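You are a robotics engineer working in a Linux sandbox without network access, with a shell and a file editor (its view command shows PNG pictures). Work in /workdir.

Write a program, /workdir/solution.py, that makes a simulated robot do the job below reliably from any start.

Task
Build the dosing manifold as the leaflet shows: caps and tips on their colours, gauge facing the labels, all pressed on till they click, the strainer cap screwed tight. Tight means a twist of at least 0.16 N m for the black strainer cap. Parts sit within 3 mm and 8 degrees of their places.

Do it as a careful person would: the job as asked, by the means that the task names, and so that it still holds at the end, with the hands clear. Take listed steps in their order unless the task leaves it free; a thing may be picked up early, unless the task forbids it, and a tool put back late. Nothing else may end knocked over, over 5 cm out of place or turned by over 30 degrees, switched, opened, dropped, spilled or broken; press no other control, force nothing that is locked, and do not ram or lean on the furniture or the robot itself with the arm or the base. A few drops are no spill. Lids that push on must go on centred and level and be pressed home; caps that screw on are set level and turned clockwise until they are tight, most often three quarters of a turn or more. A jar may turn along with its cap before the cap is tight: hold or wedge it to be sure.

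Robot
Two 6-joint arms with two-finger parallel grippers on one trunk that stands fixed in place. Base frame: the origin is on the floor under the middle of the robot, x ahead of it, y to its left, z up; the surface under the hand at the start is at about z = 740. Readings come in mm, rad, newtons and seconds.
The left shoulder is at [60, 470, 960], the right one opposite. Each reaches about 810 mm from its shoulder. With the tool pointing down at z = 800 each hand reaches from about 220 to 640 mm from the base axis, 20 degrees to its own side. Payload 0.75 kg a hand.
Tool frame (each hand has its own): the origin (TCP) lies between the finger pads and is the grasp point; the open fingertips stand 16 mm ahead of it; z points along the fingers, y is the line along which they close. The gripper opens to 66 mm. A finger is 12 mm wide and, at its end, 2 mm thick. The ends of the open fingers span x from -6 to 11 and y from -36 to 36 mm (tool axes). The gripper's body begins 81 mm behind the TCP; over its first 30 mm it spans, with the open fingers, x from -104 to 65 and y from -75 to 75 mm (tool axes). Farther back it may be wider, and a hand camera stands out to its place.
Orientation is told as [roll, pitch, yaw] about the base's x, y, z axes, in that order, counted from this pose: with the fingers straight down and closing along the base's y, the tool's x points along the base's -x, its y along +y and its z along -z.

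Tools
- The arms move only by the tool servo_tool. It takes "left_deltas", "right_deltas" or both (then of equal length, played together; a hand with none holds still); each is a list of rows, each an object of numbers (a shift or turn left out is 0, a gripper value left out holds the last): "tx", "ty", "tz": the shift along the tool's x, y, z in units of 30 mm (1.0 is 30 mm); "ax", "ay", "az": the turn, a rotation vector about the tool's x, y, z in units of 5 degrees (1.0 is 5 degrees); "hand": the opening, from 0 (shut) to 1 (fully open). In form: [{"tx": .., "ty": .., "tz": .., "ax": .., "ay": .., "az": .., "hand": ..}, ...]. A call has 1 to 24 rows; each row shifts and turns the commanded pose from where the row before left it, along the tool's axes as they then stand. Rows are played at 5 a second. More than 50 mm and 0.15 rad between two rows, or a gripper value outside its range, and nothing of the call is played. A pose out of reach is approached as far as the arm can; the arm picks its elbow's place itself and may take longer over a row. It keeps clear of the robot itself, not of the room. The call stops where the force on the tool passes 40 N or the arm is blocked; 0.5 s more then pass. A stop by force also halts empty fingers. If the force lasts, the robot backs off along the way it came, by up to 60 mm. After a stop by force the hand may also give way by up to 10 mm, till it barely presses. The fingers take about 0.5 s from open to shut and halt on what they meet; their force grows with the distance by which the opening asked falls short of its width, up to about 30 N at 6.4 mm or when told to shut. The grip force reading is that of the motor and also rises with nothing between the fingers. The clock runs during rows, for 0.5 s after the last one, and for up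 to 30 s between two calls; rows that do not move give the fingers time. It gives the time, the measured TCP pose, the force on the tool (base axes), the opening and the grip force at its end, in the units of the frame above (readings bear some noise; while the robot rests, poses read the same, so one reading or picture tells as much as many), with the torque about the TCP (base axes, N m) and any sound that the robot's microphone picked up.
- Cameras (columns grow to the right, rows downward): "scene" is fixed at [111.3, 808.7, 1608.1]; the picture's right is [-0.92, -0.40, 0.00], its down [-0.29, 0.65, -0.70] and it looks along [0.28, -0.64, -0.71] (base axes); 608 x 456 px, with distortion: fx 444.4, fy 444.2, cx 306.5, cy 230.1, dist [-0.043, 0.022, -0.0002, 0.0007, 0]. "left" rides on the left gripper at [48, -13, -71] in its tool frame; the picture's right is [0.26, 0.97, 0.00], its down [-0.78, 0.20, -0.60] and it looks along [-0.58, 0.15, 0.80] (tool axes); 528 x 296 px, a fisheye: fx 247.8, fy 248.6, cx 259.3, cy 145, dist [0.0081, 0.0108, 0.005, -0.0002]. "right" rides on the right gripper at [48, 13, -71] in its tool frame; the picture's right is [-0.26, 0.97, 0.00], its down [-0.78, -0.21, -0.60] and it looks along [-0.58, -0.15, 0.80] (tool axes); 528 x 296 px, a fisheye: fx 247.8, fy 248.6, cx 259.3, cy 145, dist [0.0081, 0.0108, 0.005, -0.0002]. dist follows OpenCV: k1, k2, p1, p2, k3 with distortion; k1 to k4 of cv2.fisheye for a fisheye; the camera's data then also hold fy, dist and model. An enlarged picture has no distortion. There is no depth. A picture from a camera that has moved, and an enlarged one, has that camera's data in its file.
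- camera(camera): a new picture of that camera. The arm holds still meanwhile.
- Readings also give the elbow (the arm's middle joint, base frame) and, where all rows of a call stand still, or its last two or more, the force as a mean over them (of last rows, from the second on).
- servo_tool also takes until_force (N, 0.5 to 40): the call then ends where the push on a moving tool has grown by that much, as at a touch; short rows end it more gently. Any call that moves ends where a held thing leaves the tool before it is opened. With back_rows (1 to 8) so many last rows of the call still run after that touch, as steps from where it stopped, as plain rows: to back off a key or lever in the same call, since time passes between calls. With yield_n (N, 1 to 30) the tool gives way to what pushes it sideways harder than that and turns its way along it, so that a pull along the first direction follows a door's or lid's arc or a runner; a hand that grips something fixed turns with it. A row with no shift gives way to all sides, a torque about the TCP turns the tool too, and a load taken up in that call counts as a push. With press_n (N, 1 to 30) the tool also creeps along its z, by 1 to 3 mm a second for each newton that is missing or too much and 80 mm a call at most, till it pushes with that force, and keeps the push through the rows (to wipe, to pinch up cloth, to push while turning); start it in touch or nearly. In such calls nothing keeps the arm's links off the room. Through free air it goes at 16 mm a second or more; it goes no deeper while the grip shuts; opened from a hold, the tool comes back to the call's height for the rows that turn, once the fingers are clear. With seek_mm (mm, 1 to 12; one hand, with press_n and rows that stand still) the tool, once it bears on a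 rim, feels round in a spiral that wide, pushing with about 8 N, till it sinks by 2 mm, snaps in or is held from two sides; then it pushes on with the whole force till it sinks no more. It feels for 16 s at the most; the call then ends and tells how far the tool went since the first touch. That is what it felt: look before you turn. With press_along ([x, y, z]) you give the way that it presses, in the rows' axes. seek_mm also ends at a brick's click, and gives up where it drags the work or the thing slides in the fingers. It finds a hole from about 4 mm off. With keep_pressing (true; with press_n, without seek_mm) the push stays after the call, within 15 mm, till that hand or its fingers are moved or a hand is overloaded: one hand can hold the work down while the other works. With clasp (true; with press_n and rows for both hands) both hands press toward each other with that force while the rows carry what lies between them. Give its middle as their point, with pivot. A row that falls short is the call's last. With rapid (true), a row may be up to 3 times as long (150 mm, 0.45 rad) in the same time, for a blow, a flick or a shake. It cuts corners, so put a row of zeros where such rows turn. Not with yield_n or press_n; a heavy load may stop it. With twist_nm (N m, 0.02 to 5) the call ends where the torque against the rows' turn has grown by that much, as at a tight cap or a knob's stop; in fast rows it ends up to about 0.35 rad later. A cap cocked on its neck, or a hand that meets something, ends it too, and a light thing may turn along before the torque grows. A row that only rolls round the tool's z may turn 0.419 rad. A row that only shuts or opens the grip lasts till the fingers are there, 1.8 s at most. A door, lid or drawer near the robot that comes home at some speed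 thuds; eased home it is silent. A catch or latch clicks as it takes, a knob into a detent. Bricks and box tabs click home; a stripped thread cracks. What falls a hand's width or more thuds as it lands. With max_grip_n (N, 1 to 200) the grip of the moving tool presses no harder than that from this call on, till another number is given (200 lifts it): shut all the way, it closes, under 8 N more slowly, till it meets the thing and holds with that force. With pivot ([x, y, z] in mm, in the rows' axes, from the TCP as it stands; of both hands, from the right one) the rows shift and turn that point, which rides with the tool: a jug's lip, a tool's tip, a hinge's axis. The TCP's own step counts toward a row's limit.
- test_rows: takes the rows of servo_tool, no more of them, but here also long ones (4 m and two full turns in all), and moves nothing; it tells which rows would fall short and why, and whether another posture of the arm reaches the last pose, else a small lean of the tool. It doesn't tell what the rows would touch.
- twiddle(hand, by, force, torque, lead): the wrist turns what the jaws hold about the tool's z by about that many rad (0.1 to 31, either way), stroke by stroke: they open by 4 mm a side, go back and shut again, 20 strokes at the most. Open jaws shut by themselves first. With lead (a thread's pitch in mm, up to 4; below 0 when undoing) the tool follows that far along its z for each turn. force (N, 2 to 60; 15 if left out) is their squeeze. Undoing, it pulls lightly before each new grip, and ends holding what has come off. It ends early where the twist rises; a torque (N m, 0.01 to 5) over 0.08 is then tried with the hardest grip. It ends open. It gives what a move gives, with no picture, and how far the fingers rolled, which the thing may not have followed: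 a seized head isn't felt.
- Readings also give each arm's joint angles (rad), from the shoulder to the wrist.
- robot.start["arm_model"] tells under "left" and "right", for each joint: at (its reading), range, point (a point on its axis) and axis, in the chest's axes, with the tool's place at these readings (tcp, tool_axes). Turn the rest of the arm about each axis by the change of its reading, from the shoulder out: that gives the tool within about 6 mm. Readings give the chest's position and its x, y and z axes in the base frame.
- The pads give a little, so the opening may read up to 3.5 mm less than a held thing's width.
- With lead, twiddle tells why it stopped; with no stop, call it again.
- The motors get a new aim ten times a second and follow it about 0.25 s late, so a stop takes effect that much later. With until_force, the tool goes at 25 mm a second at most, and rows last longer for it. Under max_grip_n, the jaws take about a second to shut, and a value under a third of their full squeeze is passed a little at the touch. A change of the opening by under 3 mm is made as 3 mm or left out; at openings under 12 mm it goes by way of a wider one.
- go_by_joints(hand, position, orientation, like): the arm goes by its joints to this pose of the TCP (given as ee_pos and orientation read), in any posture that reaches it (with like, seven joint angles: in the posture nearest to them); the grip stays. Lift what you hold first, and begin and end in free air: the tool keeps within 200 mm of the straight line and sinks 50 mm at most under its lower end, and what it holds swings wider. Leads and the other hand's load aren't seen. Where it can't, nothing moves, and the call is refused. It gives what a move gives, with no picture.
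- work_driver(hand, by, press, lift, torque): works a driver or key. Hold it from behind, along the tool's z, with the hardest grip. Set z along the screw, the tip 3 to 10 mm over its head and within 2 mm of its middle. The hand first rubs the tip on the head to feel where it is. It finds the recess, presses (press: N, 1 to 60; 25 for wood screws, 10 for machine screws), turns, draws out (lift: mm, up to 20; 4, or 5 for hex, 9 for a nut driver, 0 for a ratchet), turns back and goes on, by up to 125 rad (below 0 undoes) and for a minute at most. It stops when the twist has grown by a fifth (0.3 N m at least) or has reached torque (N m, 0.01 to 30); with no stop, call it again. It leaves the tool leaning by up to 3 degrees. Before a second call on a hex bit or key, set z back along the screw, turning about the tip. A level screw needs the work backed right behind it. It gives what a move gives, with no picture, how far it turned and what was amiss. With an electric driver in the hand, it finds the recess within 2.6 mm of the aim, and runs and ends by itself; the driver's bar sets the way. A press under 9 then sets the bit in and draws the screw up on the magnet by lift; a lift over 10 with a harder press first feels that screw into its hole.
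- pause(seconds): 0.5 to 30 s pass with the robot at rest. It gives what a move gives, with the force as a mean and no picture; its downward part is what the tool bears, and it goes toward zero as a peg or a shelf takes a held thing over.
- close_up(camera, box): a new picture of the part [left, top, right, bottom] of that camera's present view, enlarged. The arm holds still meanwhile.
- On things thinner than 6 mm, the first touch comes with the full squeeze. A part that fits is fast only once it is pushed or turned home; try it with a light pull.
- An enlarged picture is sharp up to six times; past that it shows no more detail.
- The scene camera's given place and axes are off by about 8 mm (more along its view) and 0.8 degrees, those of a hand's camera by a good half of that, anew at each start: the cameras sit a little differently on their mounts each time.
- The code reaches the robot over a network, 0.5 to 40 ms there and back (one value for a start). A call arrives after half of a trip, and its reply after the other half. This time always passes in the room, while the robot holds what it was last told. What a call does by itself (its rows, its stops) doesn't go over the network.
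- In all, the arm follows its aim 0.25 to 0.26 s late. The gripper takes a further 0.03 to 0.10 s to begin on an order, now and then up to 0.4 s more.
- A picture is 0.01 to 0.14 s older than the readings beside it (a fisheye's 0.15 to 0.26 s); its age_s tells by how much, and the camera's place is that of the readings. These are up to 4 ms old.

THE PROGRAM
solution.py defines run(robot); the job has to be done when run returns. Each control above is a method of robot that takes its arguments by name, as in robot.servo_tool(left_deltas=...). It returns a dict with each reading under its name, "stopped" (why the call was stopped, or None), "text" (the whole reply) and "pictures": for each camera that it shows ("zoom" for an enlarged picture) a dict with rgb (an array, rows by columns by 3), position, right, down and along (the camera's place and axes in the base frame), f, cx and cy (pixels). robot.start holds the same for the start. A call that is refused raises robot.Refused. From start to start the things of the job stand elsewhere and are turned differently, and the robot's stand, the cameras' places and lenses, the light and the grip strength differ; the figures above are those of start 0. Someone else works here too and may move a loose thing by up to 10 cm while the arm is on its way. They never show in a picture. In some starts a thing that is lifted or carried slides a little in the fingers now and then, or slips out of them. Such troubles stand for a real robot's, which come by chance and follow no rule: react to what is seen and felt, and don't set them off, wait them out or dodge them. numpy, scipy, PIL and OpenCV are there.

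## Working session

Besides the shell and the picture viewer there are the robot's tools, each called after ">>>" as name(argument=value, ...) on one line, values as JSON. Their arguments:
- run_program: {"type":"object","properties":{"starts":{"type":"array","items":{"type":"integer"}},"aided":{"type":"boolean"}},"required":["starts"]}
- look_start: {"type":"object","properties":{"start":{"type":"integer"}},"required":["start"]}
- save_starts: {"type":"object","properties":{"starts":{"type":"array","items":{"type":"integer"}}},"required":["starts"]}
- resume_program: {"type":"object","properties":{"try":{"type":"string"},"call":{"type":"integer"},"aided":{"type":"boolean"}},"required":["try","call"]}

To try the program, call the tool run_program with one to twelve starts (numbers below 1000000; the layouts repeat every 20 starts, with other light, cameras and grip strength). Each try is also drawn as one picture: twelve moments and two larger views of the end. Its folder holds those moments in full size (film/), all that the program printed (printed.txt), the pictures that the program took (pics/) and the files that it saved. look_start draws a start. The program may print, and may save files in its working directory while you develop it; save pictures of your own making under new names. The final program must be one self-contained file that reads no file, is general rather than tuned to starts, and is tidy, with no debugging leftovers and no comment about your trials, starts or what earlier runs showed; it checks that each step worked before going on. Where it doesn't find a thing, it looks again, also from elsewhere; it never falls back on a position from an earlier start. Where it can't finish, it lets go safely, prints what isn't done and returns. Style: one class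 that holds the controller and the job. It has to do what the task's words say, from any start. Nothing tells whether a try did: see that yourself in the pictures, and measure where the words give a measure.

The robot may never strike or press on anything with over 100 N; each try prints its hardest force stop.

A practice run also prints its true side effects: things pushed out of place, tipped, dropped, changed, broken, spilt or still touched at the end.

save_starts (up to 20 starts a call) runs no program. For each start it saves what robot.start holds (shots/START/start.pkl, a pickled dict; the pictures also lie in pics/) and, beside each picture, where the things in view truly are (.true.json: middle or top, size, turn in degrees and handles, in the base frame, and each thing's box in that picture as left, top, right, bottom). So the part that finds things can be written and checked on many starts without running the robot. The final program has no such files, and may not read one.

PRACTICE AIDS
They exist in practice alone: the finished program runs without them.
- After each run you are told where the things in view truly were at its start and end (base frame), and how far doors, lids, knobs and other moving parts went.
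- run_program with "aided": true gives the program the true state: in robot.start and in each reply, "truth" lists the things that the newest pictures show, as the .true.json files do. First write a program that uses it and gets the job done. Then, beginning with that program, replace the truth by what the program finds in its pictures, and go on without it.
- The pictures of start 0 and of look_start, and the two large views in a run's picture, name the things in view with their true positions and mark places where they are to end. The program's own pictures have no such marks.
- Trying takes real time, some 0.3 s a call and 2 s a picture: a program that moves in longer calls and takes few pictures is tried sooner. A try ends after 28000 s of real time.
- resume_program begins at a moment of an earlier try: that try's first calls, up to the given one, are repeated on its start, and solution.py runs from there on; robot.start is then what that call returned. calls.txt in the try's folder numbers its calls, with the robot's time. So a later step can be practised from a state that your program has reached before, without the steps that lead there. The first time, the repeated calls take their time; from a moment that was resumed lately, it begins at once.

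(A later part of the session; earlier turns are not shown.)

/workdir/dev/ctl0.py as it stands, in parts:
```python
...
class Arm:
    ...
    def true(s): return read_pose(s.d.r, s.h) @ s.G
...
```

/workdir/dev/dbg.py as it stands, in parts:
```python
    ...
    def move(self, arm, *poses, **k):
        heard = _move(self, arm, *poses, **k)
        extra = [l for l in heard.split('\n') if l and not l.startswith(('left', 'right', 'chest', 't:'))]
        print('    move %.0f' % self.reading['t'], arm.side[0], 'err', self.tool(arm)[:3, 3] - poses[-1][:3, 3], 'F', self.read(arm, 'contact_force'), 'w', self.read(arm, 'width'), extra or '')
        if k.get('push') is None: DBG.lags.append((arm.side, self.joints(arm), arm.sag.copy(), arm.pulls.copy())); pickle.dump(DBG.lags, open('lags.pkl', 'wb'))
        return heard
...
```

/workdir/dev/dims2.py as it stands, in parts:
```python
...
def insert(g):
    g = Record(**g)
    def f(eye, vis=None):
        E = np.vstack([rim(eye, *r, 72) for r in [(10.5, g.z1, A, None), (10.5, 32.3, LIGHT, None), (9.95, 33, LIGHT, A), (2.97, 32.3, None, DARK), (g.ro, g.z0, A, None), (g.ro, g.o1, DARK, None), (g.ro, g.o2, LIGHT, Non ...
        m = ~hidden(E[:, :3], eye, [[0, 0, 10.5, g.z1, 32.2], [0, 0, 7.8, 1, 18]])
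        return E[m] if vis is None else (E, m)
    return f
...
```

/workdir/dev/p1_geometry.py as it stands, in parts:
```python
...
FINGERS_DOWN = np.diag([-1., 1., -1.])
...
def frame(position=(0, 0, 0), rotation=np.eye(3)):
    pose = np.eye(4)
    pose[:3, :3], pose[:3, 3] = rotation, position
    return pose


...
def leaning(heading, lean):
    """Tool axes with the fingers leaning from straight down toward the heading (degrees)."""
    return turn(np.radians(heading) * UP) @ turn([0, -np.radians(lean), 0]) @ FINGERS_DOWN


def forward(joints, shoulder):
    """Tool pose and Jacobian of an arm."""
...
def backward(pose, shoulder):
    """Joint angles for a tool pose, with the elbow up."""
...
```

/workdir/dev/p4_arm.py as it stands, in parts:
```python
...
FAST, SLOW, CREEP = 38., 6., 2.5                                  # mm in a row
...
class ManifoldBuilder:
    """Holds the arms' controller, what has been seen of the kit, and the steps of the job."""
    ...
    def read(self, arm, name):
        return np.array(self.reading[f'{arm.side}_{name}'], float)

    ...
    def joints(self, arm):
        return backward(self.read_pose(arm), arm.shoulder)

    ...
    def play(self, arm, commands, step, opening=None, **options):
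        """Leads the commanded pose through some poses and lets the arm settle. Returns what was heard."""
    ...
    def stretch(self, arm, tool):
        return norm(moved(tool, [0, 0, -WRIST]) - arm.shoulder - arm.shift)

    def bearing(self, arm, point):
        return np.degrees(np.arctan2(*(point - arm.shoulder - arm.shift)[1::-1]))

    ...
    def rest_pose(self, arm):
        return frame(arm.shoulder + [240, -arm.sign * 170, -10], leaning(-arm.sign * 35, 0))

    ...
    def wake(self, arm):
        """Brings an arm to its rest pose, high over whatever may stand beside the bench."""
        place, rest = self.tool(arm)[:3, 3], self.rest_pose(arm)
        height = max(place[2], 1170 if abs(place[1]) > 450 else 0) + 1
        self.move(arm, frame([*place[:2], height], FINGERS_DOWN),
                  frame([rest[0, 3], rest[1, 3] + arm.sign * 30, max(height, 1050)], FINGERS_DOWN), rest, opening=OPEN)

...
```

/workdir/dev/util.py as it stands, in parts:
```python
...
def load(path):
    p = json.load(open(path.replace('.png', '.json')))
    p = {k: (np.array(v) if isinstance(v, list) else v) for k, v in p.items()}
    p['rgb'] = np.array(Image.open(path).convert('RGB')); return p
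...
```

View /tmp/a.png

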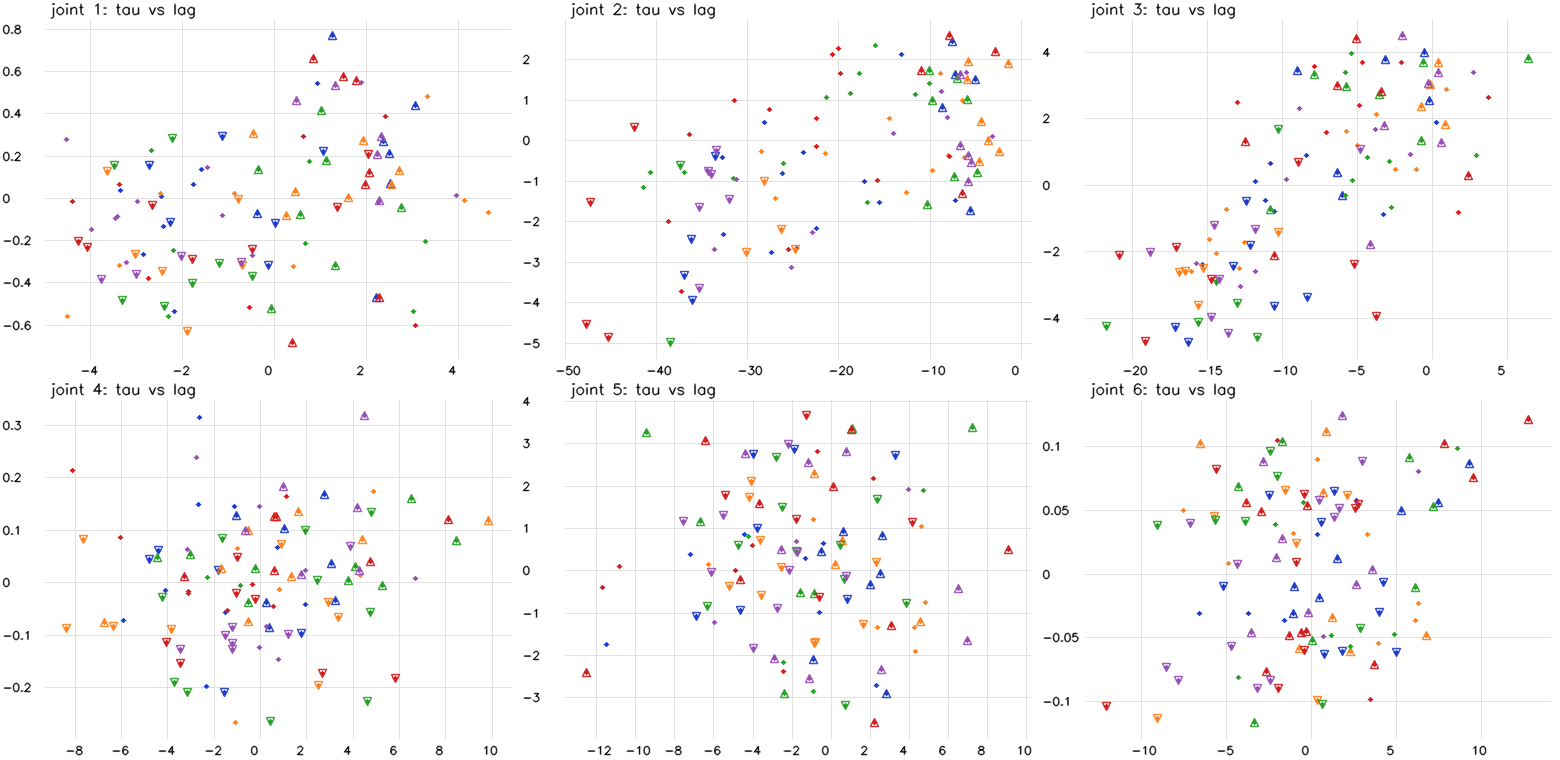

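```bash
cd /workdir/dev; cat > an8.py <<'EOF'
import pickle, glob
exec(open('p1_geometry.py').read()); from plot import *
np.set_printoptions(linewidth=200,suppress=True,precision=2)
out=pickle.load(open('../runs/016_start0/out.pkl','rb'))
for g in range(5):
    O=out[22*g:22*g+22]; lag=np.array([o[2]-o[3] for o in O])*1e3; W=np.array([np.r_[o[4],o[5]] for o in O]); dq=np.diff([o[3] for o in O],axis=0,prepend=[O[0][3]])*1e3
    print(O[0][0],O[0][1],O[0][2])
    if g in(0,3):
        for a,b,c in zip(lag,dq,W): print(a.round(1),b.round(0),c)
    A=np.c_[lag,np.ones(len(lag))]; X=np.linalg.lstsq(A,W,rcond=None)[0]; print(X.T, 'res',(W-A@X).std(0))
EOF
python3 an8.py; tail -30 ../runs/016_start0/printed.txt
```

```text
right [600, -320, 880] [ 0.27  0.65  1.27 -0.02  1.    0.01]
[ 2.8 -7.7  0.2 -2.2  2.   1.3] [0. 0. 0. 0. 0. 0.] [ 0.6  -0.6   3.5   0.18 -0.26  0.01]
[-2.5 -7.2 -6.   3.3  0.8 -1. ] [-0.  4.  9.  6. -4.  6.] [-5.4  -1.5   3.5   0.11 -0.25  0.  ]
[ -2.3 -22.5 -15.3   3.1  -0.6   0.6] [ -5.  -1.  -2.  10.  -1. -10.] [-4.6  -1.1  -3.2  -0.03 -0.09  0.03]
[  0.  -32.7 -11.1  -1.5  -0.5   1.5] [-5. -0. -2. -1. 14. 11.] [ 3.8   1.2  -4.7   0.    0.14  0.02]
[ -0.1 -36.2 -11.8  -1.6  -4.4   1.8] [-17. -43.  -1.  -5.  -2.  -4.] [ 6.6   2.3  -4.9   0.03  0.26 -0.04]
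[ -0.4 -36.  -12.1   1.1  -1.3   2.6] [31. -4. -4. 25. -1.  3.] [ 1.8   0.6  -7.9   0.   -0.33  0.03]
[  1.1 -33.5  -9.   -5.9   3.3   5. ] [ -7. -18.   3.  -3. -26. -17.] [15.2   3.9  -2.2   0.06  0.17 -0.03]
[  0.9 -23.9  -8.4  -4.4   2.6  -1.6] [ 1.  0. -1. -6.  5.  1.] [ 4.6   0.3  -1.1   0.1  -0.01 -0.01]
[ 3.1 -5.  -6.3 -4.8  2.   0.8] [  3.  32.   4. -13.  11.  -5.] [-1.7  -1.2   3.2   0.03  0.12 -0.05]
[  1.3 -28.1  -0.5  -2.6  -4.    0.3] [  7.  -1.   6.   1. -13.   1.] [15.6   3.   -1.1  -0.15  0.22  0.01]
[ -3.3  -7.3 -17.1   1.8   2.3  -3.7] [  1.   1.  -6. -16.   2.   3.] [-13.7   -3.9   -0.7    0.1   -0.06  -0.01]
[ -2.2  -5.6 -16.3   0.3   2.8   1.3] [ -2.  21. -22.  12.  16.  -4.] [-15.6   -3.5   -1.    -0.04  -0.27   0.04]
[-2.7 -7.6  0.3  2.8 -7.2 -2.5] [ -8.  13.   1.  10.  -1. -10.] [ 2.4   0.3   4.5  -0.18  0.25  0.04]
[ -1.7 -32.8  -3.1   1.9  -1.9  -6.6] [  0.   1.  20.  -1. -26.   1.] [16.5   4.5  -3.3  -0.04  0.31 -0.02]
[  2.2 -15.6 -10.5  -2.3  -0.9  -1.1] [ 5. -1. -5.  1. 14. 13.] [-11.7   -2.4   -1.1    0.13  -0.25  -0.02]
[  2.4 -17.2 -10.6  -4.1   2.5   4. ] [  4.  -1.   2.  -3.  11. -29.] [-1.1  -0.8  -2.1   0.17 -0.24 -0.01]
[ -2.4 -24.6  -8.3   0.7 -11.5   5.3] [ -1.   1. -21.  -0.   1.  24.] [-7.   -1.8  -3.2  -0.14  0.16  0.03]
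[ -2.9 -13.2  -0.2   0.4  -3.8  -5.2] [ -2.   1.  22.   3. -17.  -5.] [ 5.6   2.1   3.3  -0.09  0.29 -0.01]
[  2.5 -26.2 -10.8  -2.7  -0.4   9.3] [ 8. -0. -3.  2.  0.  6.] [ 5.    1.2  -1.9  -0.16  0.23  0.07]
[ -1.6 -27.4 -13.3  -1.1  -4.6   7.5] [-3. -2. -5.  2. -4. 10.] [-3.   -1.2  -4.2  -0.1   0.08  0.04]
[  2.5 -36.9 -12.4  -1.1   0.6   4.2] [  4. -31. -31.   3.  34. -13.] [ 6.2   1.5  -6.8  -0.06 -0.08 -0.03]
[-1.1 -8.6 -3.3 -1.8 -6.9  0.5] [-14.   4.   0. -11.  -8.  14.] [-5.3  -2.    2.4   0.03  0.14  0.  ]
[[-1.11 -0.68  1.39 -0.53  0.96  0.13 -1.29]
 [-0.29 -0.19  0.32 -0.1   0.23 -0.   -0.95]
 [-0.34  0.22  0.35 -0.2   0.12  0.07  5.99]
 [ 0.01  0.   -0.   -0.01  0.01 -0.01  0.02]
 [-0.05 -0.01  0.01 -0.05 -0.02 -0.01 -0.08]
 [-0.    0.    0.    0.01  0.    0.01  0.02]] res [2.52 0.71 0.8  0.07 0.14 0.02]
right [450, -300, 880] [ 0.41  0.23  1.94 -0.01  0.72 -0.01]
[[ 0.05 -0.39  0.65  0.09  0.27  0.09  0.17]
 [-0.13 -0.17  0.29  0.06  0.11  0.1   0.23]
 [-0.17  0.33  0.2  -0.04 -0.07  0.05  5.67]
 [-0.   -0.   -0.   -0.01  0.01 -0.   -0.08]
 [-0.02  0.01 -0.01 -0.01 -0.04 -0.01  0.04]
 [ 0.01  0.    0.    0.02  0.    0.01  0.03]] res [1.8  0.93 0.62 0.08 0.19 0.04]
right [510, -20, 880] [ 0.79  0.72  1.11 -0.    0.77 -0.01]
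[[-0.36 -0.36  0.92  0.22  0.93  0.31  0.92]
 [-0.45 -0.39  0.85  0.13  0.93  0.23  0.14]
 [-0.08  0.28  0.21  0.01  0.11  0.07  6.59]
 [ 0.02 -0.   -0.   -0.02 -0.   -0.02  0.01]
 [-0.04  0.    0.   -0.    0.    0.02 -0.  ]
 [ 0.    0.    0.    0.01  0.    0.01  0.03]] res [3.13 3.01 0.93 0.15 0.15 0.03]
left [510, -65, 880] [-0.87  0.95  0.79  0.01  0.7  -0.01]
[  0.3 -12.2 -10.    0.   -8.2   1.1] [0. 0. 0. 0. 0. 0.] [-14.2   17.     1.9    0.08   0.15   0.02]
[ -3.4  -6.5 -19.1   0.5   2.2  -0.3] [-1. 41. -8.  2.  9.  9.] [-16.5   19.4    2.    -0.17  -0.23  -0.01]
[  1.8 -47.7  -5.2   0.6 -11.7  -0.9] [  6. -10. -33.   4.  -2.  -4.] [ 0.5  -1.8  -7.   -0.17 -0.13  0.  ]
[ -0.5 -19.9  -6.3  -3.5   0.1   3.4] [-11.  -2.  39. -12.   5.  -1.] [  8.9  -10.     0.6    0.24   0.09  -0.06]
[  0.6 -31.4  -4.6   0.7  -0.7  -3.8] [ 1. -0.  1.  4.  2.  3.] [ 12.7  -15.9   -1.4    0.19   0.25   0.02]
[  2.3 -47.3   3.7  -0.3  -6.4  -0.4] [ 8. -7.  0.  3. 21. -7.] [ 14.4  -15.9   -6.    -0.27  -0.11   0.01]
[  0.8 -38.7   1.7  -1.  -10.8  -1.3] [ 12.  -0.  -1. -12.   1.   6.] [ 0.3  -1.8  -3.5  -0.14 -0.23  0.  ]
[  1.4 -45.3 -10.5  -6.1  -4.9   9.5] [-18. -22.   5.  -1.  -2.   7.] [ 2.7  -3.2  -8.   -0.28 -0.12  0.03]
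[  2.1 -22.5  -8.9   1.1  -4.    7.8] [ 6.  0. -3. -1. -1. 20.] [ 3.1  -4.   -0.7   0.01  0.18  0.03]
[  3.1 -27.7  -4.9  -3.1  -5.4   2.6] [  3.   1.   2.   1. -19. -13.] [ 9.   -9.2  -0.3   0.11  0.22 -0.01]
[ -0.5  -2.8 -12.5   0.6   9.1  -2. ] [-0. 26. 11. 17.  6. -2.] [ 0.2   0.8   2.9  -0.26 -0.08  0.05]
[  2.   -7.9 -14.7  -1.4  -2.5  -0.4] [ 7.  2. -3. -1.  1. -8.] [-10.5   12.     2.2    0.07  -0.02  -0.03]
[ -4.2 -22.4  -7.1   5.8  -1.8 -12.1] [ -4.  -1.   2. -23.  -6.  -7.] [ 5.5  -5.9  -0.5   0.13 -0.07 -0.03]
[ -4.4 -20.   -7.9   8.1   2.1  -5.6] [-1.  2.  2.  4.  0. -6.] [  9.4  -11.     1.3    0.18   0.3    0.02]
[ -4.  -20.7  -3.4   4.7  -3.7  -2.9] [-5. -0.  9.  8. 32.  5.] [ 6.9  -7.6   1.7   0.19  0.28  0.  ]
[  2.4  -7.9 -13.   -1.    4.1  -0.6] [  1.   6.  -1.  -7. -40.   4.] [ 3.9  -5.5   3.    0.3   0.11  0.02]
[  1.5 -25.5  -3.7  -3.1 -12.5  -1.9] [  6.   2. -10.   1.  22. -23.] [-10.5   11.    -1.6   -0.15  -0.28  -0.03]
[ -2.7 -37.2 -20.8  -3.3  -0.6   2.7] [ -0.  -2.  -6.  30. -33.  -4.] [ 1.1  -0.5  -5.3   0.1   0.16  0.03]
[  2.1 -15.8 -17.1  -8.1   3.1  12.8] [-19.  -1.  -8.   2.  10.   6.] [-5.4   5.9  -0.1  -0.09  0.12  0.04]
[ -2.7 -42.4  -5.1  -4.1  -1.2   3.7] [ -3.  -6.  24. -29.  -6.  12.] [ 16.7  -20.2   -3.8    0.17   0.    -0.01]
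[  0.4 -36.4  -2.   -0.2   1.   -0.2] [ 10.  -1.   1. -14.  14.  14.] [ 14.3  -15.6   -3.9   -0.3   -0.14   0.01]
[ -1.8 -10.9   2.4   2.7  -4.6  -2.7] [-11.   9.  21.  -4.   3.  18.] [-2.7   4.    3.1  -0.13 -0.26 -0.01]
[[ 0.33 -0.5   0.79  0.48  1.49  0.1  -0.13]
 [-0.45  0.59 -0.89 -0.54 -1.68 -0.09  0.69]
 [-0.1   0.25  0.12  0.03  0.02  0.02  6.1 ]
 [-0.01  0.   -0.    0.    0.   -0.    0.01]
 [ 0.01 -0.   -0.01  0.04  0.01  0.02 -0.07]
 [ 0.   -0.   -0.    0.01  0.    0.   -0.02]] res [3.66 4.32 0.7  0.17 0.15 0.02]
left [460, 150, 880] [-0.69  0.42  1.52 -0.01  0.86  0.01]
[[ 0.17 -0.41  0.65  0.03  0.47  0.01 -1.34]
 [-0.31  0.33 -0.51 -0.13 -0.35 -0.01  1.14]
 [ 0.18  0.26  0.17  0.1  -0.01  0.07  5.13]
 [ 0.01  0.   -0.   -0.01 -0.01 -0.01 -0.01]
 [ 0.03 -0.   -0.01  0.02 -0.01  0.01 -0.1 ]
 [ 0.01 -0.   -0.    0.01  0.    0.01 -0.03]] res [1.88 1.72 0.64 0.16 0.18 0.02]
    move 8 r err [-2.0 -1.4 -3.2] F [1.3 1.1 4.9] w 65.9 
    move 11 r err [ 0.6  0.1 -5.9] F [-16.8  -4.9  -0.6] w 65.9 
    move 55 r err [ -7.1   0.1 -15.4] F [12.3  5.1 -3.6] w 65.9 
    move 99 r err [ 2.5 -1.0 11.9] F [-14.0 -12.8   0.3] w 65.9 
    move 144 r err [-3.5 -5.1 -5.5] F [ 6.3  5.1 -1.7] w 65.9 
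    move 147 l err [ -0.4   1.4 -12.5] F [0.0 0.0 2.4] w 65.9 
    move 191 l err [ 1.0 -0.9 -1.3] F [12.5 -9.2 -5.7] w 65.9 
    move 235 l err [ 0.1 -3.3 11.5] F [ 8.6 -6.4  0.3] w 65.9 
t: 234.9
left_ee_pos: [300.0, 296.8, 961.5]
left_orientation: [-0.002, -0.026, -0.621]
left_contact_force: [8.6, -6.4, 0.3]
left_mean force: [8.63, -6.35, -0.11]
left_ft_torque: [-0.21, -0.05, 0.05]
left_width: 65.9
left_gripper_force: 0.0
left_joint angles: [0.625, -0.164, 0.0, 2.091, 0.002, 1.189, 0.002]
left_elbow: [67.9, 464.0, 1266.0]
right_ee_pos: [295.6, -306.4, 946.3]
right_orientation: [-0.003, 0.012, 0.602]
right_contact_force: [0.9, 0.4, -0.3]
right_mean force: [0.33, 0.5, -0.14]
right_ft_torque: [-0.01, 0.03, 0.0]
right_width: 65.9
right_gripper_force: 0.1
right_joint angles: [0.609, -0.148, 0.0, 2.129, -0.003, 1.175, 0.009]
right_elbow: [72.0, -461.9, 1266.1]
left joints allow a turn about the tool's z of: [2.967, -2.967]
chest position: [-0.1, 0.1, 960.0]
chest axes: [[1.0, 0.0, 0.0], [0.0, 1.0, 0.0], [0.0, 0.0, 1.0]]
```

```bash
cd /workdir/dev; cat ctl0.py; grep -v "fit " ../runs/015_start0/printed.txt | head -120 | cut -c1-200
```

```text
BAND = np.array([3.5, 15, 6, 3, 4, 4]) * 1e-3
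KP = np.array([150, 200, 200, 20, 40, 20.])
def shape(kind, col=None):
    h = -hue(col) if col else None
    if kind == 'insert': return dict(r=10.2, grip=26., rims=[(10.15, 31.6, LIGHT, ANY), (10.2, 18.3, ANY, None), (3, 32, DARK, DARK)], walls=[(10.2, 19, 10.2, 31, ANY)], solids=[(10.2, 18, 31.6), (8, 0, 18)])
    if kind == 'holder': return dict(rims=[(12, 0, DARK, None)], walls=[(12, 0, 12, 7.5, DARK)], solids=[(12, 0, 8)])
    if kind == 'cap': return dict(r=16.4, grip=28., rims=[(16.35, 0, h, None), (16.3, 39.2, None, h)], walls=[(16.4, 0, 16.4, 39, h)], solids=[(16.3, 0, 39)])
    if kind == 'tip': return dict(r=7., grip=11., rims=[(6.97, 0, h, None), (6.97, 14.95, LIGHT, None), (2.65, 25.2, LIGHT, h)], walls=[(6.97, 0, 6.97, 15, h), (4.6, 18, 2.65, 25.2, h)], solids=[(6.97, 0, 14.95), (2.6, 15, 25)])
    if kind == 'strainer': return dict(r=8.75, grip=26., rims=[(8.73, 0, ANY, None), (8.5, 31, LIGHT, ANY)], walls=[(8.73, 0, 8.73, 30, ANY)], solids=[(8.7, 0, 30.9)])
    if kind == 'lid': return dict(r=17.3, grip=26., rims=[(17.2, 0, DARK, None), (17.2, 35.8, None, DARK)], walls=[(17.2, 0, 17.2, 35, DARK)], solids=[(17.2, 0, 35.8)])
def lathe(*shapes):
    def f(eye):
        c = np.zeros(2); E = []; S = []
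        for s in shapes:
            E += [rim(c, r, z, eye, a, b, 40) for r, z, a, b in s['rims']] + [wall(c, *w[:4], eye, w[4], 12) for w in s['walls']]; S += [[0, 0, *x] for x in s['solids']]
        E = np.vstack(E); return E[~hidden(E[:, :3], eye, S)]
    return f
GP = np.array([4.3, 0, 11.])
class Arm:
    def __init__(s, d, h):
        s.d, s.h = d, h; s.G = np.eye(4); s.c = np.zeros(6); s.n = 0; s.mount = None
    def sync(s, T):
        e = Rot.from_matrix(T[:3, :3] @ R0).as_euler('xyz')
        s.d.r = s.d.robot.go_by_joints(hand=s.h, position=T[:3, 3].tolist(), orientation=e.tolist()); s.d.cmd[s.h] = T.copy()
    def q(s): return ik(read_pose(s.d.r, s.h), s.h, read_q(s.d.r, s.h))
    def true(s): return read_pose(s.d.r, s.h) @ s.G
    def go(s, *Ts, learn=True, force=0., **k):
        h = s.h; q = q0 = s.q(); out = []; lag = ik(s.d.cmd[h], h, q) - q
        for T in Ts:
            g = ik(T @ inv(s.G), h, q); sg = np.clip((g - q) / .001, -1, 1); lag = s.c + sg * BAND + (1 - abs(sg)) * np.clip(lag - s.c, -BAND, BAND)
            J = fk(g, h, True)[1]
            out.append(fk(g + lag - force * J[2] / 1000 / KP, h)); last = g - q; q = g
        r = s.d.go(h, *out, **k)
        if r['stopped']: s.d.cmd[h] = read_pose(r, h)
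        elif learn:
            q1 = s.q(); e = ik(s.d.cmd[h], h, q1) - q1; moved = (abs(last) > .004) & (abs(q1 - q0) > .003)
            s.c = np.where(moved, .4 * s.c + .6 * (e - np.sign(last) * BAND), np.clip(s.c, e - BAND * 1.2, e + BAND * 1.2))
        extra = [l for l in r['text'].split('\n') if not l.startswith(('left', 'right', 'chest', 't:'))]
        err = s.true()[:3, 3] - Ts[-1][:3, 3]
        print('  go err', err.round(1), 'F', r[h + '_contact_force'], 'w', r[h + '_width'], extra or '')
        return r
    def hand(s, w, **k):
        s.d.r = r = s.d.robot.servo_tool(**{s.h + '_deltas': [{'hand': w / 66}]}, **k)
        print('  hand', r[s.h + '_width'], r[s.h + '_gripper_force'], r['stopped'], [l for l in r['text'].split('\n') if not l.startswith(('left', 'right', 'chest', 't:'))])
    def snap(s):
        s.p = s.d.zoom(s.h, [110, 0, 406, 296]); s.d.log = []; s.mask = finger_mask(s.p, inv(s.mount), s.d.r[s.h + '_width']); s.im = None
    def show(s, T, ed):
        s.im = draw(s.p, T, ed(inv(T)[:3, 3]), s.im); Image.fromarray(s.im).save('dbg%03d.jpg' % s.n, quality=90)
    def see_manifold(s, wide=False, mask=None):
        p = s.p; T = inv(s.true() @ s.mount) @ M0; mask = s.mask if mask is None else mask
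        T0 = T
        T, sc = coarse(p, T, masked(p, T, manifold, mask), 72, np.radians([-6, -3, 0, 3, 6]), (.85, .92, 1, 1.08), 4) if wide else coarse(p, T, masked(p, T, manifold, mask), 21)
        for k in range(2): T, q, m = fit(p, T, masked(p, T, manifold, mask), np.diag(1 / np.array([9, 9, 9, .03, .03, .03]) ** 2), sigs=(6, 4, 2) if k == 0 else (1.5, 1.2), pivot=inv(T)[:3, 3])
        old = s.true(); s.G = inv(read_pose(s.d.r, s.h)) @ M0 @ inv(T) @ inv(s.mount); s.show(T, masked(p, T, manifold, mask))
        print('  manifold q %.2f' % q, 'shift', (s.true() - old)[:3, 3].round(1))
    def see_part(s, pos, ed):
        p = s.p; C = s.true() @ s.mount; T = inv(C) @ T_of(np.eye(3), pos)
        T1, sc = coarse(p, T, masked(p, T, ed, s.mask), 42, (0,), (.94, 1, 1.06), 3); T = T_of(T[:3, :3], app(T1, np.array([0, 0, 15.])) - T[:3, 2] * 15)
        T, q, m = fit(p, T, masked(p, T, ed, s.mask), np.diag(1 / np.array([9, 9, 9, .015, .015, 1e-4]) ** 2), pivot=np.array([0, 0, 15.]))
        W = C @ T; s.show(T, ed); print('  part q %.2f' % q, W[:3, 3].round(1), np.degrees(W[:2, 2]).round(1)); return app(W, np.array([0, 0, 15.])) - [0, 0, 15]
    def see_held(s, H, ed):
        p = s.p; T = inv(s.mount) @ H
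        T, q, m = fit(p, T, masked(p, T, ed, s.mask), np.diag(1 / np.array([3, 3, 3, .05, .05, 1e-4]) ** 2), pivot=np.array([0, 0, 15.]))
        N = s.mount @ T; D = inv(H) @ N; s.show(T, ed); print('  held q %.2f' % q, D[:3, 3].round(1), np.degrees(D[:2, 2]).round(1), 'tool', N[:3, 3].round(1)); return N
def grip_pose(P, hg, heading, tilt):
    T = pose([0, 0, 0], heading, tilt); T[:3, 3] = np.array(P) + [0, 0, hg] - T[:3, :3] @ GP; return T
def up(T, z): T = T.copy(); T[2, 3] += z; return T
from PIL import Image
def setup(robot, hands):
    d = Dev(robot); ready(d); A = {}
    for h in hands:
        sg = 1 if h == 'left' else -1
        a = A[h] = Arm(d, h); a.sync(pose([305, sg*290, 950], -sg*35, 0)); a.mount = calib_mount(d, h)
        P = [440, -130, 910] if h == 'right' else [430, 50, 910]
        a.go(pose(P, radial(h, P), 10), wait=4); a.snap(); a.n += 1; a.see_manifold(True)
        if len(hands) > 1: a.go(pose([305, sg*290, 950], -sg*35, 0))
    return d, A
def pick(a, pos, sh, tilt, ed, heading=None):
    h = a.h; hd = radial(h, pos) if heading is None else heading; pos = np.array(pos, float)
    T = grip_pose(pos, sh['grip'], hd, tilt); U = T.copy(); U[2, 3] = 900; V = a.true(); V[2, 3] = max(V[2, 3], 890)
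    a.go(V, U, up(T, 40), hand=(2 * sh['r'] + 20) / 66); a.snap(); a.n += 1; pos = a.see_part(pos, ed)
    a.go(up(grip_pose(pos, sh['grip'], hd, tilt), 15)); a.snap(); a.n += 1; pos = a.see_part(pos, ed)
    a.go(grip_pose(pos, sh['grip'], hd, tilt)); a.snap(); a.n += 1; pos = a.see_part(pos, ed)
    a.hand(0); H = inv(a.true()) @ T_of(np.eye(3), pos)
    a.go(up(a.true(), 50), step=15); a.snap(); a.n += 1
    return a.see_held(H, lathe(sh))
def carry_pose(a, H, target, heading):
    """tool pose that stands the held part upright at target, with the tool heading as asked"""
    z = H[:3, 2]; x = np.cross([0, -1., 0], z); x /= np.linalg.norm(x); x *= -1
    Hn = T_of(np.c_[x, np.cross(z, x), z], H[:3, 3])
    return T_of(rv([0, 0, np.radians(heading)]), target) @ inv(Hn)
def held_mask(a, H, sh):
    m = a.mask.copy(); t = np.linspace(0, 6.28, 20)
    for r, z0, z1 in sh['solids']:
        P = np.vstack([np.c_[(r + .8) * np.cos(t), (r + .8) * np.sin(t), z + 0 * t] for z in (z0 - .8, z1)])
        cv2.fillConvexPoly(m, cv2.convexHull(np.rint(pix(a.p, app(inv(a.mount) @ H, P))).astype(np.int32)), 1)
    return m
def place(a, H, sh, mouth, depth):
    h = a.h; hd = radial(h, mouth); mouth = np.array(mouth, float)
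    T = carry_pose(a, H, mouth, hd); V = a.true(); V[2, 3] = T[2, 3] + 50
    a.go(V, up(T, 50), up(T, 25))
    for z in (12, 5, None):
        a.snap(); a.n += 1; H = a.see_held(H, lathe(sh)); a.see_manifold(mask=held_mask(a, H, sh))
        W = a.true() @ H; print(' off', (W[:3, 3] - mouth).round(2), np.degrees(W[:2, 2]).round(1))
        T = carry_pose(a, H, mouth, hd)
        if z: a.go(up(T, z))
    def rep():
        nonlocal H
        a.snap(); a.n += 1; H = a.see_held(H, lathe(sh)); a.see_manifold(mask=held_mask(a, H, sh))
        W = a.true() @ H; print(' off', (W[:3, 3] - mouth).round(2), np.degrees(W[:2, 2]).round(1))
    a.go(up(T, -depth), learn=False, step=8); rep()
    for F in (5, 10, 15, 20, 25, 30):
        print('press', F); r = a.go(up(T, -depth), force=F, learn=False, step=8); rep()
        if 'click' in r['text'] or r['stopped']: break
    a.go(a.true(), learn=False); a.hand(2 * sh['r'] + 12); a.snap(); a.n += 1; a.see_manifold(); a.go(up(a.true(), 50))
    move 5 l err [ 0.7  2.8 -4.4] F [1.1 0.2 5.4] w 65.9 
    move 8 r err [-1.9 -1.6 -3.0] F [1.3 1.0 4.9] w 65.9 
    move 11 r err [-1.9 -0.5 -5.5] F [-9.8 -9.9 -1.9] w 65.9 
    move 13 r err [-0.4 -1.6 -3.8] F [-5.3 -4.9 -3.2] w 65.9 
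True [1.3 2.7 9.9] True [  3.7   9.4   8.3 -15.5  18.1 -11.1] [6.5 2.6 6.4]
== insert for the green socket right cost 1.5 lean 15
    move 16 r err [ 0.2 -1.5 -2.1] F [-15.8  -2.3  -0.1] w 35.0 
    move 18 r err [ -7.9   0.0 -11.7] F [2.3 1.9 4.0] w 35.0 
  pick 50 True [ 614.9 -334.6  749.3] miss [-11.5  -1.4  41.0]
    move 20 r err [2.5 1.8 3.2] F [-13.9  -2.1   3.3] w 35.0 
  pick 18 True [ 614.4 -334.7  749.2] miss [ 4.1 -1.2 20.2]
    move 22 r err [-3.6 -1.0 -7.5] F [-11.2  -2.3   4.0] w 35.0 
  pick 0 True [ 614.3 -334.7  749.8] miss [-5.5  0.1 -6.9]
    move 24 r err [-1.8 -1.2 -5.5] F [-3.4 -1.2 -4.5] w 35.0 
  pick 0 True [ 614.6 -334.6  750.1] miss [-3.7  0.8 -5.0]
    move 26 r err [-1.5 -0.1 -4.0] F [ 0.3  0.7 -7.5] w 35.0 
  pick 0 True [ 614.4 -334.7  749.9] miss [-2.1 -0.2 -3.4]
    move 30 r err [1.7 0.7 1.1] F [-0.2  1.3 -8.4] w 19.3 
    move 34 r err [-3.3 -1.7 -4.1] F [13.9  9.4 -3.5] w 19.3 
    move 35 r err [ 5.2  1.2 14.3] F [-7.0 -3.9  2.4] w 19.3 
   SIGHT True True foot [ 2.3 -0.7 57.6] tilt [-1.5 -0.7] grip at [-1.0 -0.0 24.5] lean 14.6
    move 38 r err [-1.7 -0.6 -4.7] F [-0.9  0.6  4.3] w 19.2 
   SIGHT True True foot [-2.0  0.1 19.4] tilt [ 0.4 -0.1] grip at [-1.1 -0.2 24.4] lean 14.6
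    move 41 r err [-0.9 -0.4 -0.5] F [ 1.5  1.4 -5.2] w 19.2 
   SIGHT True True foot [-0.8 -0.3 20.7] tilt [0.2 0.1] grip at [-1.1 -0.5 24.3] lean 14.6
    move 42 r err [2.0 1.5 2.3] F [-2.3 -1.9 -5.3] w 19.2 
   SIGHT True True foot [ 2.1  1.4 23.8] tilt [-0.2 -0.2] grip at [-0.7 -0.2 24.6] lean 14.7
    move 45 r err [-1.3 -2.3 -2.9] F [ 6.1  3.0 -4.6] w 19.2 
   SIGHT True True foot [-1.5 -2.5 19.5] tilt [0.2 0.4] grip at [-0.9 -0.2 24.4] lean 14.6
    move 47 r err [2.6 0.4 3.4] F [-6.5 -3.6 -1.8] w 19.2 
   SIGHT True True foot [ 3.0  0.5 25.0] tilt [-0.3 -0.1] grip at [-1.0 -0.3 24.7] lean 14.6
 enter
    move 52 r err [-0.2 -0.3  1.5] F [1.8 1.0 6.8] w 19.2 
   SIGHT True True foot [ 0.3 -0.0 16.7] tilt [-0.8 -0.4] grip at [-1.0 -0.2 24.4] lean 14.0
    move 54 r err [2.8 0.7 7.2] F [-15.1  -9.5  13.8] w 18.8 
   SIGHT True True foot [ 1.2  0.3 11.9] tilt [2.7 0.8] grip at [-0.5  0.1 23.9] lean 17.5
 press 4
    move 56 r err [0.9 0.3 1.9] F [12.6  7.9  9.0] w 18.8 
   SIGHT True True foot [ 1.4  0.5 11.4] tilt [-0.1 -0.3] grip at [-0.8  0.1 24.1] lean 17.7
 press 8
    move 59 r err [ 0.3 -0.4 -0.4] F [ 1.7  0.4 15.1] w 18.8 
   SIGHT True True foot [ 0.6 -0.0  9.1] tilt [-0.3 -0.2] grip at [-0.6 -0.2 24.1] lean 17.6
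 press 12
    move 61 r err [ 0.3  0.0 -0.4] F [-5.0 -3.8 17.0] w 18.8 
   SIGHT True True foot [-2.1 -1.4  9.2] tilt [-1.7  0.1] grip at [ 2.5  0.3 21.7] lean 16.2
 press 16
    move 63 r err [-2.1 -1.5 -3.0] F [-9.3 -4.2 21.4] w 18.8 
   SIGHT True True foot [-2.9 -2.4  4.9] tilt [-0.2  1.3] grip at [ 3.5  0.4 21.2] lean 16.4
 press 20
    move 66 r err [-2.6 -1.8  1.6] F [-13.0  -7.6  36.3] w 18.8 
   SIGHT True True foot [-3.4 -2.1  5.0] tilt [0.5 0.3] grip at [ 3.5 -0.0 21.0] lean 16.4
 press 24
    move 66 r err [-3.5 -1.7  2.7] F [0.1 0.4 5.0] w 18.8 ['stops so far: 1, the hardest at 40 N', 'stopped in row 2 (right hand): the force on the tool passed its limit at 40 N (the readings are from
   SIGHT True True foot [-3.2 -1.8  4.8] tilt [0.4 0.2] grip at [ 3.4  0.1 21.2] lean 16.2
    move 68 r err [-0.0 -0.1 -0.0] F [-4.2 -2.7  3.4] w 18.8 ['stops so far: 1, the hardest at 40 N']
    move 72 r err [-1.3 -1.7 -9.8] F [ 1.3  1.2 -7.9] w 30.7 ['stops so far: 1, the hardest at 40 N']
 FINAL insert for the green socket 0.89 [ 0.5 -0.4  2.7] [ 0.3 -1.8 19.4]
== insert for the blue socket right cost 1.5 lean 15
    move 74 r err [ 3.9 -4.2  3.2] F [-16.0  -6.7   0.4] w 34.7 ['stops so far: 1, the hardest at 40 N']
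    move 76 r err [-7.2  0.8 -9.5] F [2.3 1.5 4.6] w 34.7 ['stops so far: 1, the hardest at 40 N']
  pick 50 True [ 616.8 -269.1  748.0] miss [-11.0  -3.2  44.7]
    move 78 r err [3.3 2.4 4.4] F [-11.2  -3.2   3.2] w 34.7 ['stops so far: 1, the hardest at 40 N']
  pick 18 True [ 616.3 -269.2  748.0] miss [ 5.7 -1.0 21.0]
    move 81 r err [-2.0 -0.0 -6.4] F [-14.2  -5.5   4.3] w 34.7 ['stops so far: 1, the hardest at 40 N']
  pick 0 True [ 615.7 -269.3  748.4] miss [-3.0 -0.5 -6.3]
    move 82 r err [ -6.1  -3.4 -11.6] F [17.9  5.9 -4.3] w 34.7 ['stops so far: 1, the hardest at 40 N']
  pick 0 True [ 615.9 -269.8  748.5] miss [-9.4  0.6 -9.7]
    move 85 r err [ 7.4  3.4 15.2] F [ 6.7  2.2 -6.2] w 34.7 ['stops so far: 1, the hardest at 40 N']
  pick 0 True [ 616.0 -269.3  748.5] miss [11.9 -0.4 12.3]
    move 90 r err [ 1.2  0.8 -0.1] F [ 2.3  0.6 -7.9] w 0.0 ['stops so far: 1, the hardest at 40 N']
    move 93 r err [-1.9 -3.2 -1.8] F [15.9 13.2 -0.7] w 0.0 ['stops so far: 1, the hardest at 40 N']
    move 94 r err [ 3.8  2.1 18.3] F [-5.7 -4.3  2.5] w 0.0 ['stops so far: 1, the hardest at 40 N']
   SIGHT False True foot [ 0.5 -0.9 61.9] tilt [-1.3 -1.1] grip at [ 8.5  3.8 45.2] lean 17.0
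    move 98 r err [-1.2 -1.5 -2.9] F [0.7 1.0 3.8] w 0.0 ['stops so far: 1, the hardest at 40 N']
   SIGHT False True foot [-1.2 -1.6 21.4] tilt [0.0 0.4] grip at [ 8.5  3.8 45.2] lean 17.0
    move 100 r err [ 0.8  0.5 -0.1] F [-9.3 -6.2  1.4] w 0.0 ['stops so far: 1, the hardest at 40 N']
   SIGHT False True foot [ 0.9  0.6 21.5] tilt [-0.1  0.1] grip at [ 8.5  3.8 45.2] lean 17.0
    move 102 r err [-1.3 -2.5 -4.9] F [8.1 5.7 0.0] w 0.0 ['stops so far: 1, the hardest at 40 N']
   SIGHT False True foot [-2.0 -2.5 16.6] tilt [0.7 0.2] grip at [ 8.5  3.8 45.2] lean 17.0
    move 106 r err [1.3 1.9 0.9] F [ 2.9  2.2 -5.9] w 0.0 ['stops so far: 1, the hardest at 40 N']
   SIGHT False True foot [ 1.5  1.9 22.2] tilt [-0.2 -0.1] grip at [ 8.5  3.8 45.2] lean 17.0
    move 109 r err [-0.5 -1.6 -2.8] F [10.6  7.9 -4.7] w 0.0 ['stops so far: 1, the hardest at 40 N']
   SIGHT False True foot [-0.7 -1.7 18.9] tilt [0.1 0.2] grip at [ 8.5  3.8 45.2] lean 17.0
 enter
    move 112 r err [ 0.8 -0.4  5.3] F [-10.4  -8.7   0.3] w 0.0 ['stops so far: 1, the hardest at 40 N']
   SIGHT False True foot [ 1.4 -0.5 20.3] tilt [-0.3 -0.1] grip at [ 8.5  3.8 45.2] lean 17.0
    move 115 r err [1.6 2.5 2.0] F [ 1.3  0.6 -7.7] w 0.0 ['stops so far: 1, the hardest at 40 N']
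   SIGHT False True foot [ 1.7  2.7 26.7] tilt [-0.1 -0.4] grip at [ 8.5  3.8 45.2] lean 17.0
    move 118 r err [-2.2 -2.0 -3.9] F [10.9  8.4 -2.0] w 0.0 ['stops so far: 1, the hardest at 40 N']
   SIGHT False True foot [-2.7 -2.4 21.6] tilt [0.3 0.5] grip at [ 8.5  3.8 45.2] lean 17.0
    move 121 r err [0.8 2.0 4.3] F [-7.0 -5.0 -1.5] w 0.0 ['stops so far: 1, the hardest at 40 N']
   SIGHT False True foot [ 1.1  2.7 25.8] tilt [-0.3 -0.6] grip at [ 8.5  3.8 45.2] lean 17.0
    move 124 r err [-0.0  0.2 -3.5] F [-5.9 -4.0  1.0] w 0.0 ['stops so far: 1, the hardest at 40 N']
   SIGHT False True foot [-0.3  0.2 20.9] tilt [0.1 0.1] grip at [ 8.5  3.8 45.2] lean 17.0
 enter
    move 128 r err [-3.3 -2.3 -7.3] F [2.6 1.4 3.9] w 0.0 ['stops so far: 1, the hardest at 40 N']
   SIGHT True True foot [-7.5 -3.5  2.1] tilt [-3.9 -0.7] grip at [16.2  3.2 49.9] lean 12.7
    move 130 r err [-1.4  0.2 -4.0] F [-12.0  -9.6   0.5] w 0.0 ['stops so far: 1, the hardest at 40 N']
   SIGHT True True foot [-9.1 -3.5 -3.8] tilt [5.6 1.5] grip at [19.1  4.3 56.0] lean 17.4
 press 4
    move 133 r err [ -9.2  -6.3 -24.7] F [17.6 13.9 -4.2] w 0.0 ['stops so far: 1, the hardest at 40 N']
   SIGHT False True foot [-12.4  -8.7 -22.5] tilt [2.8 2.1] grip at [19.1  4.3 56.0] lean 17.4
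 press 8
    move 134 r err [ -9.0  -6.2 -24.4] F [-1.9 -1.4 -5.2] w 0.0 ['stops so far: 1, the hardest at 40 N']
   SIGHT False True foot [-12.2  -8.7 -22.1] tilt [2.8 2.1] grip at [19.1  4.3 56.0] lean 17.4
 press 12
    move 136 r err [ -8.6  -6.7 -25.0] F [-2.2 -1.1 -0.5] w 0.0 ['stops so far: 1, the hardest at 40 N']
   SIGHT False True foot [-11.7  -9.3 -22.4] tilt [2.7 2.2] grip at [19.1  4.3 56.0] lean 17.4
 press 16
    move 139 r err [-10.2  -7.0 -25.5] F [-0.5 -1.2  3.3] w 0.0 ['stops so far: 1, the hardest at 40 N']
   SIGHT False True foot [-14.0  -9.5 -23.1] tilt [3.1 2.3] grip at [19.1  4.3 56.0] lean 17.4
 press 20
    move 141 r err [-12.2 -10.4 -33.7] F [5.6 5.1 6.3] w 0.0 ['stops so far: 1, the hardest at 40 N']
   SIGHT False True foot [-16.7 -13.6 -30.6] tilt [3.8 2.9] grip at [19.1  4.3 56.0] lean 17.4
 press 24
    move 143 r err [-12.3 -10.1 -33.6] F [-4.3 -4.1  8.5] w 0.0 ['stops so far: 1, the hardest at 40 N']
   SIGHT False True foot [-16.2 -13.8 -30.5] tilt [3.5 3.1] grip at [19.1  4.3 56.0] lean 17.4
 press 28
    move 145 r err [-12.1 -10.3 -33.5] F [ 5.4  3.3 14.8] w 0.0 ['stops so far: 1, the hardest at 40 N']
   SIGHT False True foot [-16.5 -13.7 -30.4] tilt [3.7 3.0] grip at [19.1  4.3 56.0] lean 17.4
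```

```bash
cd /workdir; ls runs/015_start0 | grep -v "^d[0-9]" ; sed -n 1,12p runs/015_start0/calls.txt | cut -c1-220; grep -n "" runs/015_start0/calls.txt | sed -n 45,80p | cut -c1-160; python3 -c "
import json
for t in json.load(open('shots/0/pics/000_scene.true.json')) if False else []: pass
"; ls shots/0 shots/0/pics; head -c 1800 shots/0/pics/*scene*true.json; ls pics | head -30
```

```text
calls.txt
film
film.png
lags.pkl
pics
printed.txt
solution.py
1 5.1 s servo_tool
2 8.3 s servo_tool
3 8.3 s close_up
4 11.3 s servo_tool
5 12.7 s servo_tool
6 12.7 s close_up
7 16.2 s servo_tool
8 17.9 s servo_tool
9 18.0 s close_up
10 20.1 s servo_tool
11 20.2 s close_up
12 22.4 s servo_tool
45:45 54.2 s close_up
46:46 54.2 s close_up
47:47 56.3 s servo_tool
48:48 56.3 s close_up
49:49 56.3 s close_up
50:50 59.2 s servo_tool
51:51 59.2 s close_up
52:52 59.2 s close_up
53:53 60.9 s servo_tool
54:54 60.9 s close_up
55:55 60.9 s close_up
56:56 63.1 s servo_tool
57:57 63.2 s close_up
58:58 63.2 s close_up
59:59 65.5 s servo_tool
60:60 65.5 s close_up
61:61 65.5 s close_up
62:62 66.5 s servo_tool
63:63 66.5 s close_up
64:64 66.5 s close_up
65:65 68.0 s servo_tool
66:66 69.1 s servo_tool
67:67 70.1 s pause
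68:68 71.8 s servo_tool
69:69 71.9 s close_up
70:70 71.9 s close_up
71:71 74.4 s servo_tool
72:72 76.3 s servo_tool
73:73 76.3 s close_up
74:74 78.5 s servo_tool
75:75 78.6 s close_up
76:76 80.8 s servo_tool
77:77 80.8 s close_up
78:78 82.4 s servo_tool
79:79 82.4 s close_up
80:80 85.0 s servo_tool
shots/0:
pics
start.pkl

shots/0/pics:
000_left.json
000_left.png
000_left.true.json
000_right.json
000_right.png
000_right.true.json
000_scene.json
000_scene.png
000_scene.true.json
{"time_s": 0.0, "things": [{"name": "white venturi insert", "centre": [615.0, 205.0, 766.0], "size": [21.0, 21.0, 33.0], "yaw": -90.0, "tilt": 0, "foot_top_z": [750.0, 783.0], "box": [213, 242, 222, 249]}, {"name": "white venturi insert", "centre": [615.0, 140.0, 766.0], "size": [21.0, 21.0, 33.0], "yaw": -90.0, "tilt": 0, "foot_top_z": [750.0, 783.0], "box": [225, 225, 234, 236]}, {"name": "white venturi insert", "centre": [615.0, -270.0, 766.0], "size": [21.0, 21.0, 33.0], "yaw": -90.0, "tilt": 0, "foot_top_z": [750.0, 783.0], "box": [291, 143, 297, 153]}, {"name": "white venturi insert", "centre": [615.0, -335.0, 766.0], "size": [21.0, 21.0, 33.0], "yaw": -90.0, "tilt": 0, "foot_top_z": [750.0, 783.0], "box": [298, 133, 305, 142]}, {"name": "steel mesh strainer", "centre": [625.0, 60.0, 766.0], "size": [18.0, 18.0, 32.0], "yaw": -90.0, "tilt": 0, "foot_top_z": [750.0, 782.0], "box": [237, 206, 245, 218]}, {"name": "red valve cap", "centre": [450.0, -275.0, 770.0], "size": [34.0, 34.0, 41.0], "yaw": -90.0, "tilt": 0, "foot_top_z": [750.0, 791.0], "box": [336, 152, 347, 168]}, {"name": "red metering tip", "centre": [525.0, 220.0, 763.0], "size": [15.0, 15.0, 26.0], "yaw": -90.0, "tilt": 0, "foot_top_z": [750.0, 776.0], "box": [242, 260, 248, 265]}, {"name": "yellow valve cap", "centre": [450.0, 145.0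, 770.0], "size": [34.0, 34.0, 41.0], "yaw": -90.0, "tilt": 0, "foot_top_z": [750.0, 791.0], "box": [278, 241, 291, 261]}, {"name": "yellow metering tip", "centre": [525.0, -350.0, 763.0], "size": [15.0, 15.0, 26.0], "yaw": -90.0, "tilt": 0, "foot_top_z": [750.0, 776.0], "box": [326, 139, 331, 148]}, {"name": "blue valve cap", "centre": [450.0, -350.0, 770.0], "size": [34.0, 34.0, 41.0], "yaw": -90.0, "tilt": 0, "foot_top_z": [750.0, 791.0], "box": [344, 139, 356, 155]}, {"
```

View /workdir/start0/pics/000_scene.png

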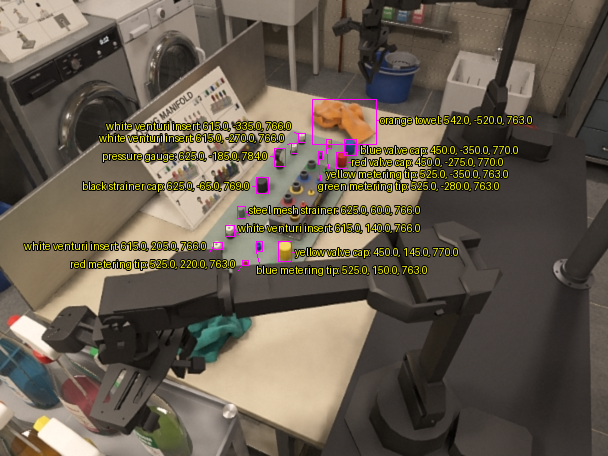

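```bash
cd /workdir/dev; cat > x3.py <<'EOF'
def run(robot):
    b = ManifoldBuilder(robot); rng = np.random.default_rng(int(abs(robot.start['right_ee_pos'][0]) * 10)); out = []
    b.manifold = frame([490, -65, 790])
    for arm in b.arms: b.wake(arm)
    for arm in b.arms:
        def go(q):
            C = forward(q, arm.shoulder)[0]
            robot.go_by_joints(hand=arm.side, position=C[:3, 3].tolist(), orientation=Rotation.from_matrix(C[:3, :3] @ FINGERS_DOWN).as_euler('xyz').tolist(), like=np.insert(q, 2, 0).tolist()); arm.command = C
        n = 0
        while n < 14:
            P = np.array([rng.uniform(330, 630), arm.sign * rng.uniform(-100, 330), rng.uniform(900, 940)])
            T = frame(P, leaning(b.bearing(arm, P) + rng.uniform(-25, 25), rng.uniform(5, 40)))
            if b.stretch(arm, T) > 590: continue
            n += 1; q0 = backward(T, arm.shoulder); s = rng.choice([-1, 1], 6); s[2] = -s[1] if rng.random() < .7 else s[1]
            go(q0 - s * [.02, .045, .03, .02, .02, .02] * np.array([1, 1 if s[1] < 0 else 1, 1, 1, 1, 1]))
            for k in (1, -1):
                if k < 0: go(q0 + s * [.02, .045, .03, .02, .02, .02])
                b.play(arm, [], FAST); qa = b.joints(arm)
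                go(q0); b.play(arm, [], FAST)
                out.append((arm.side, q0, b.joints(arm), qa, arm.shoulder))
        b.move(arm, b.rest_pose(arm))
    pickle.dump(out, open('out.pkl', 'wb'))
EOF
./mk.sh p1_geometry.py p2_vision.py p3_models.py p4_arm.py p5_exp.py dbg.py x3.py
```

```text
(no output)
```

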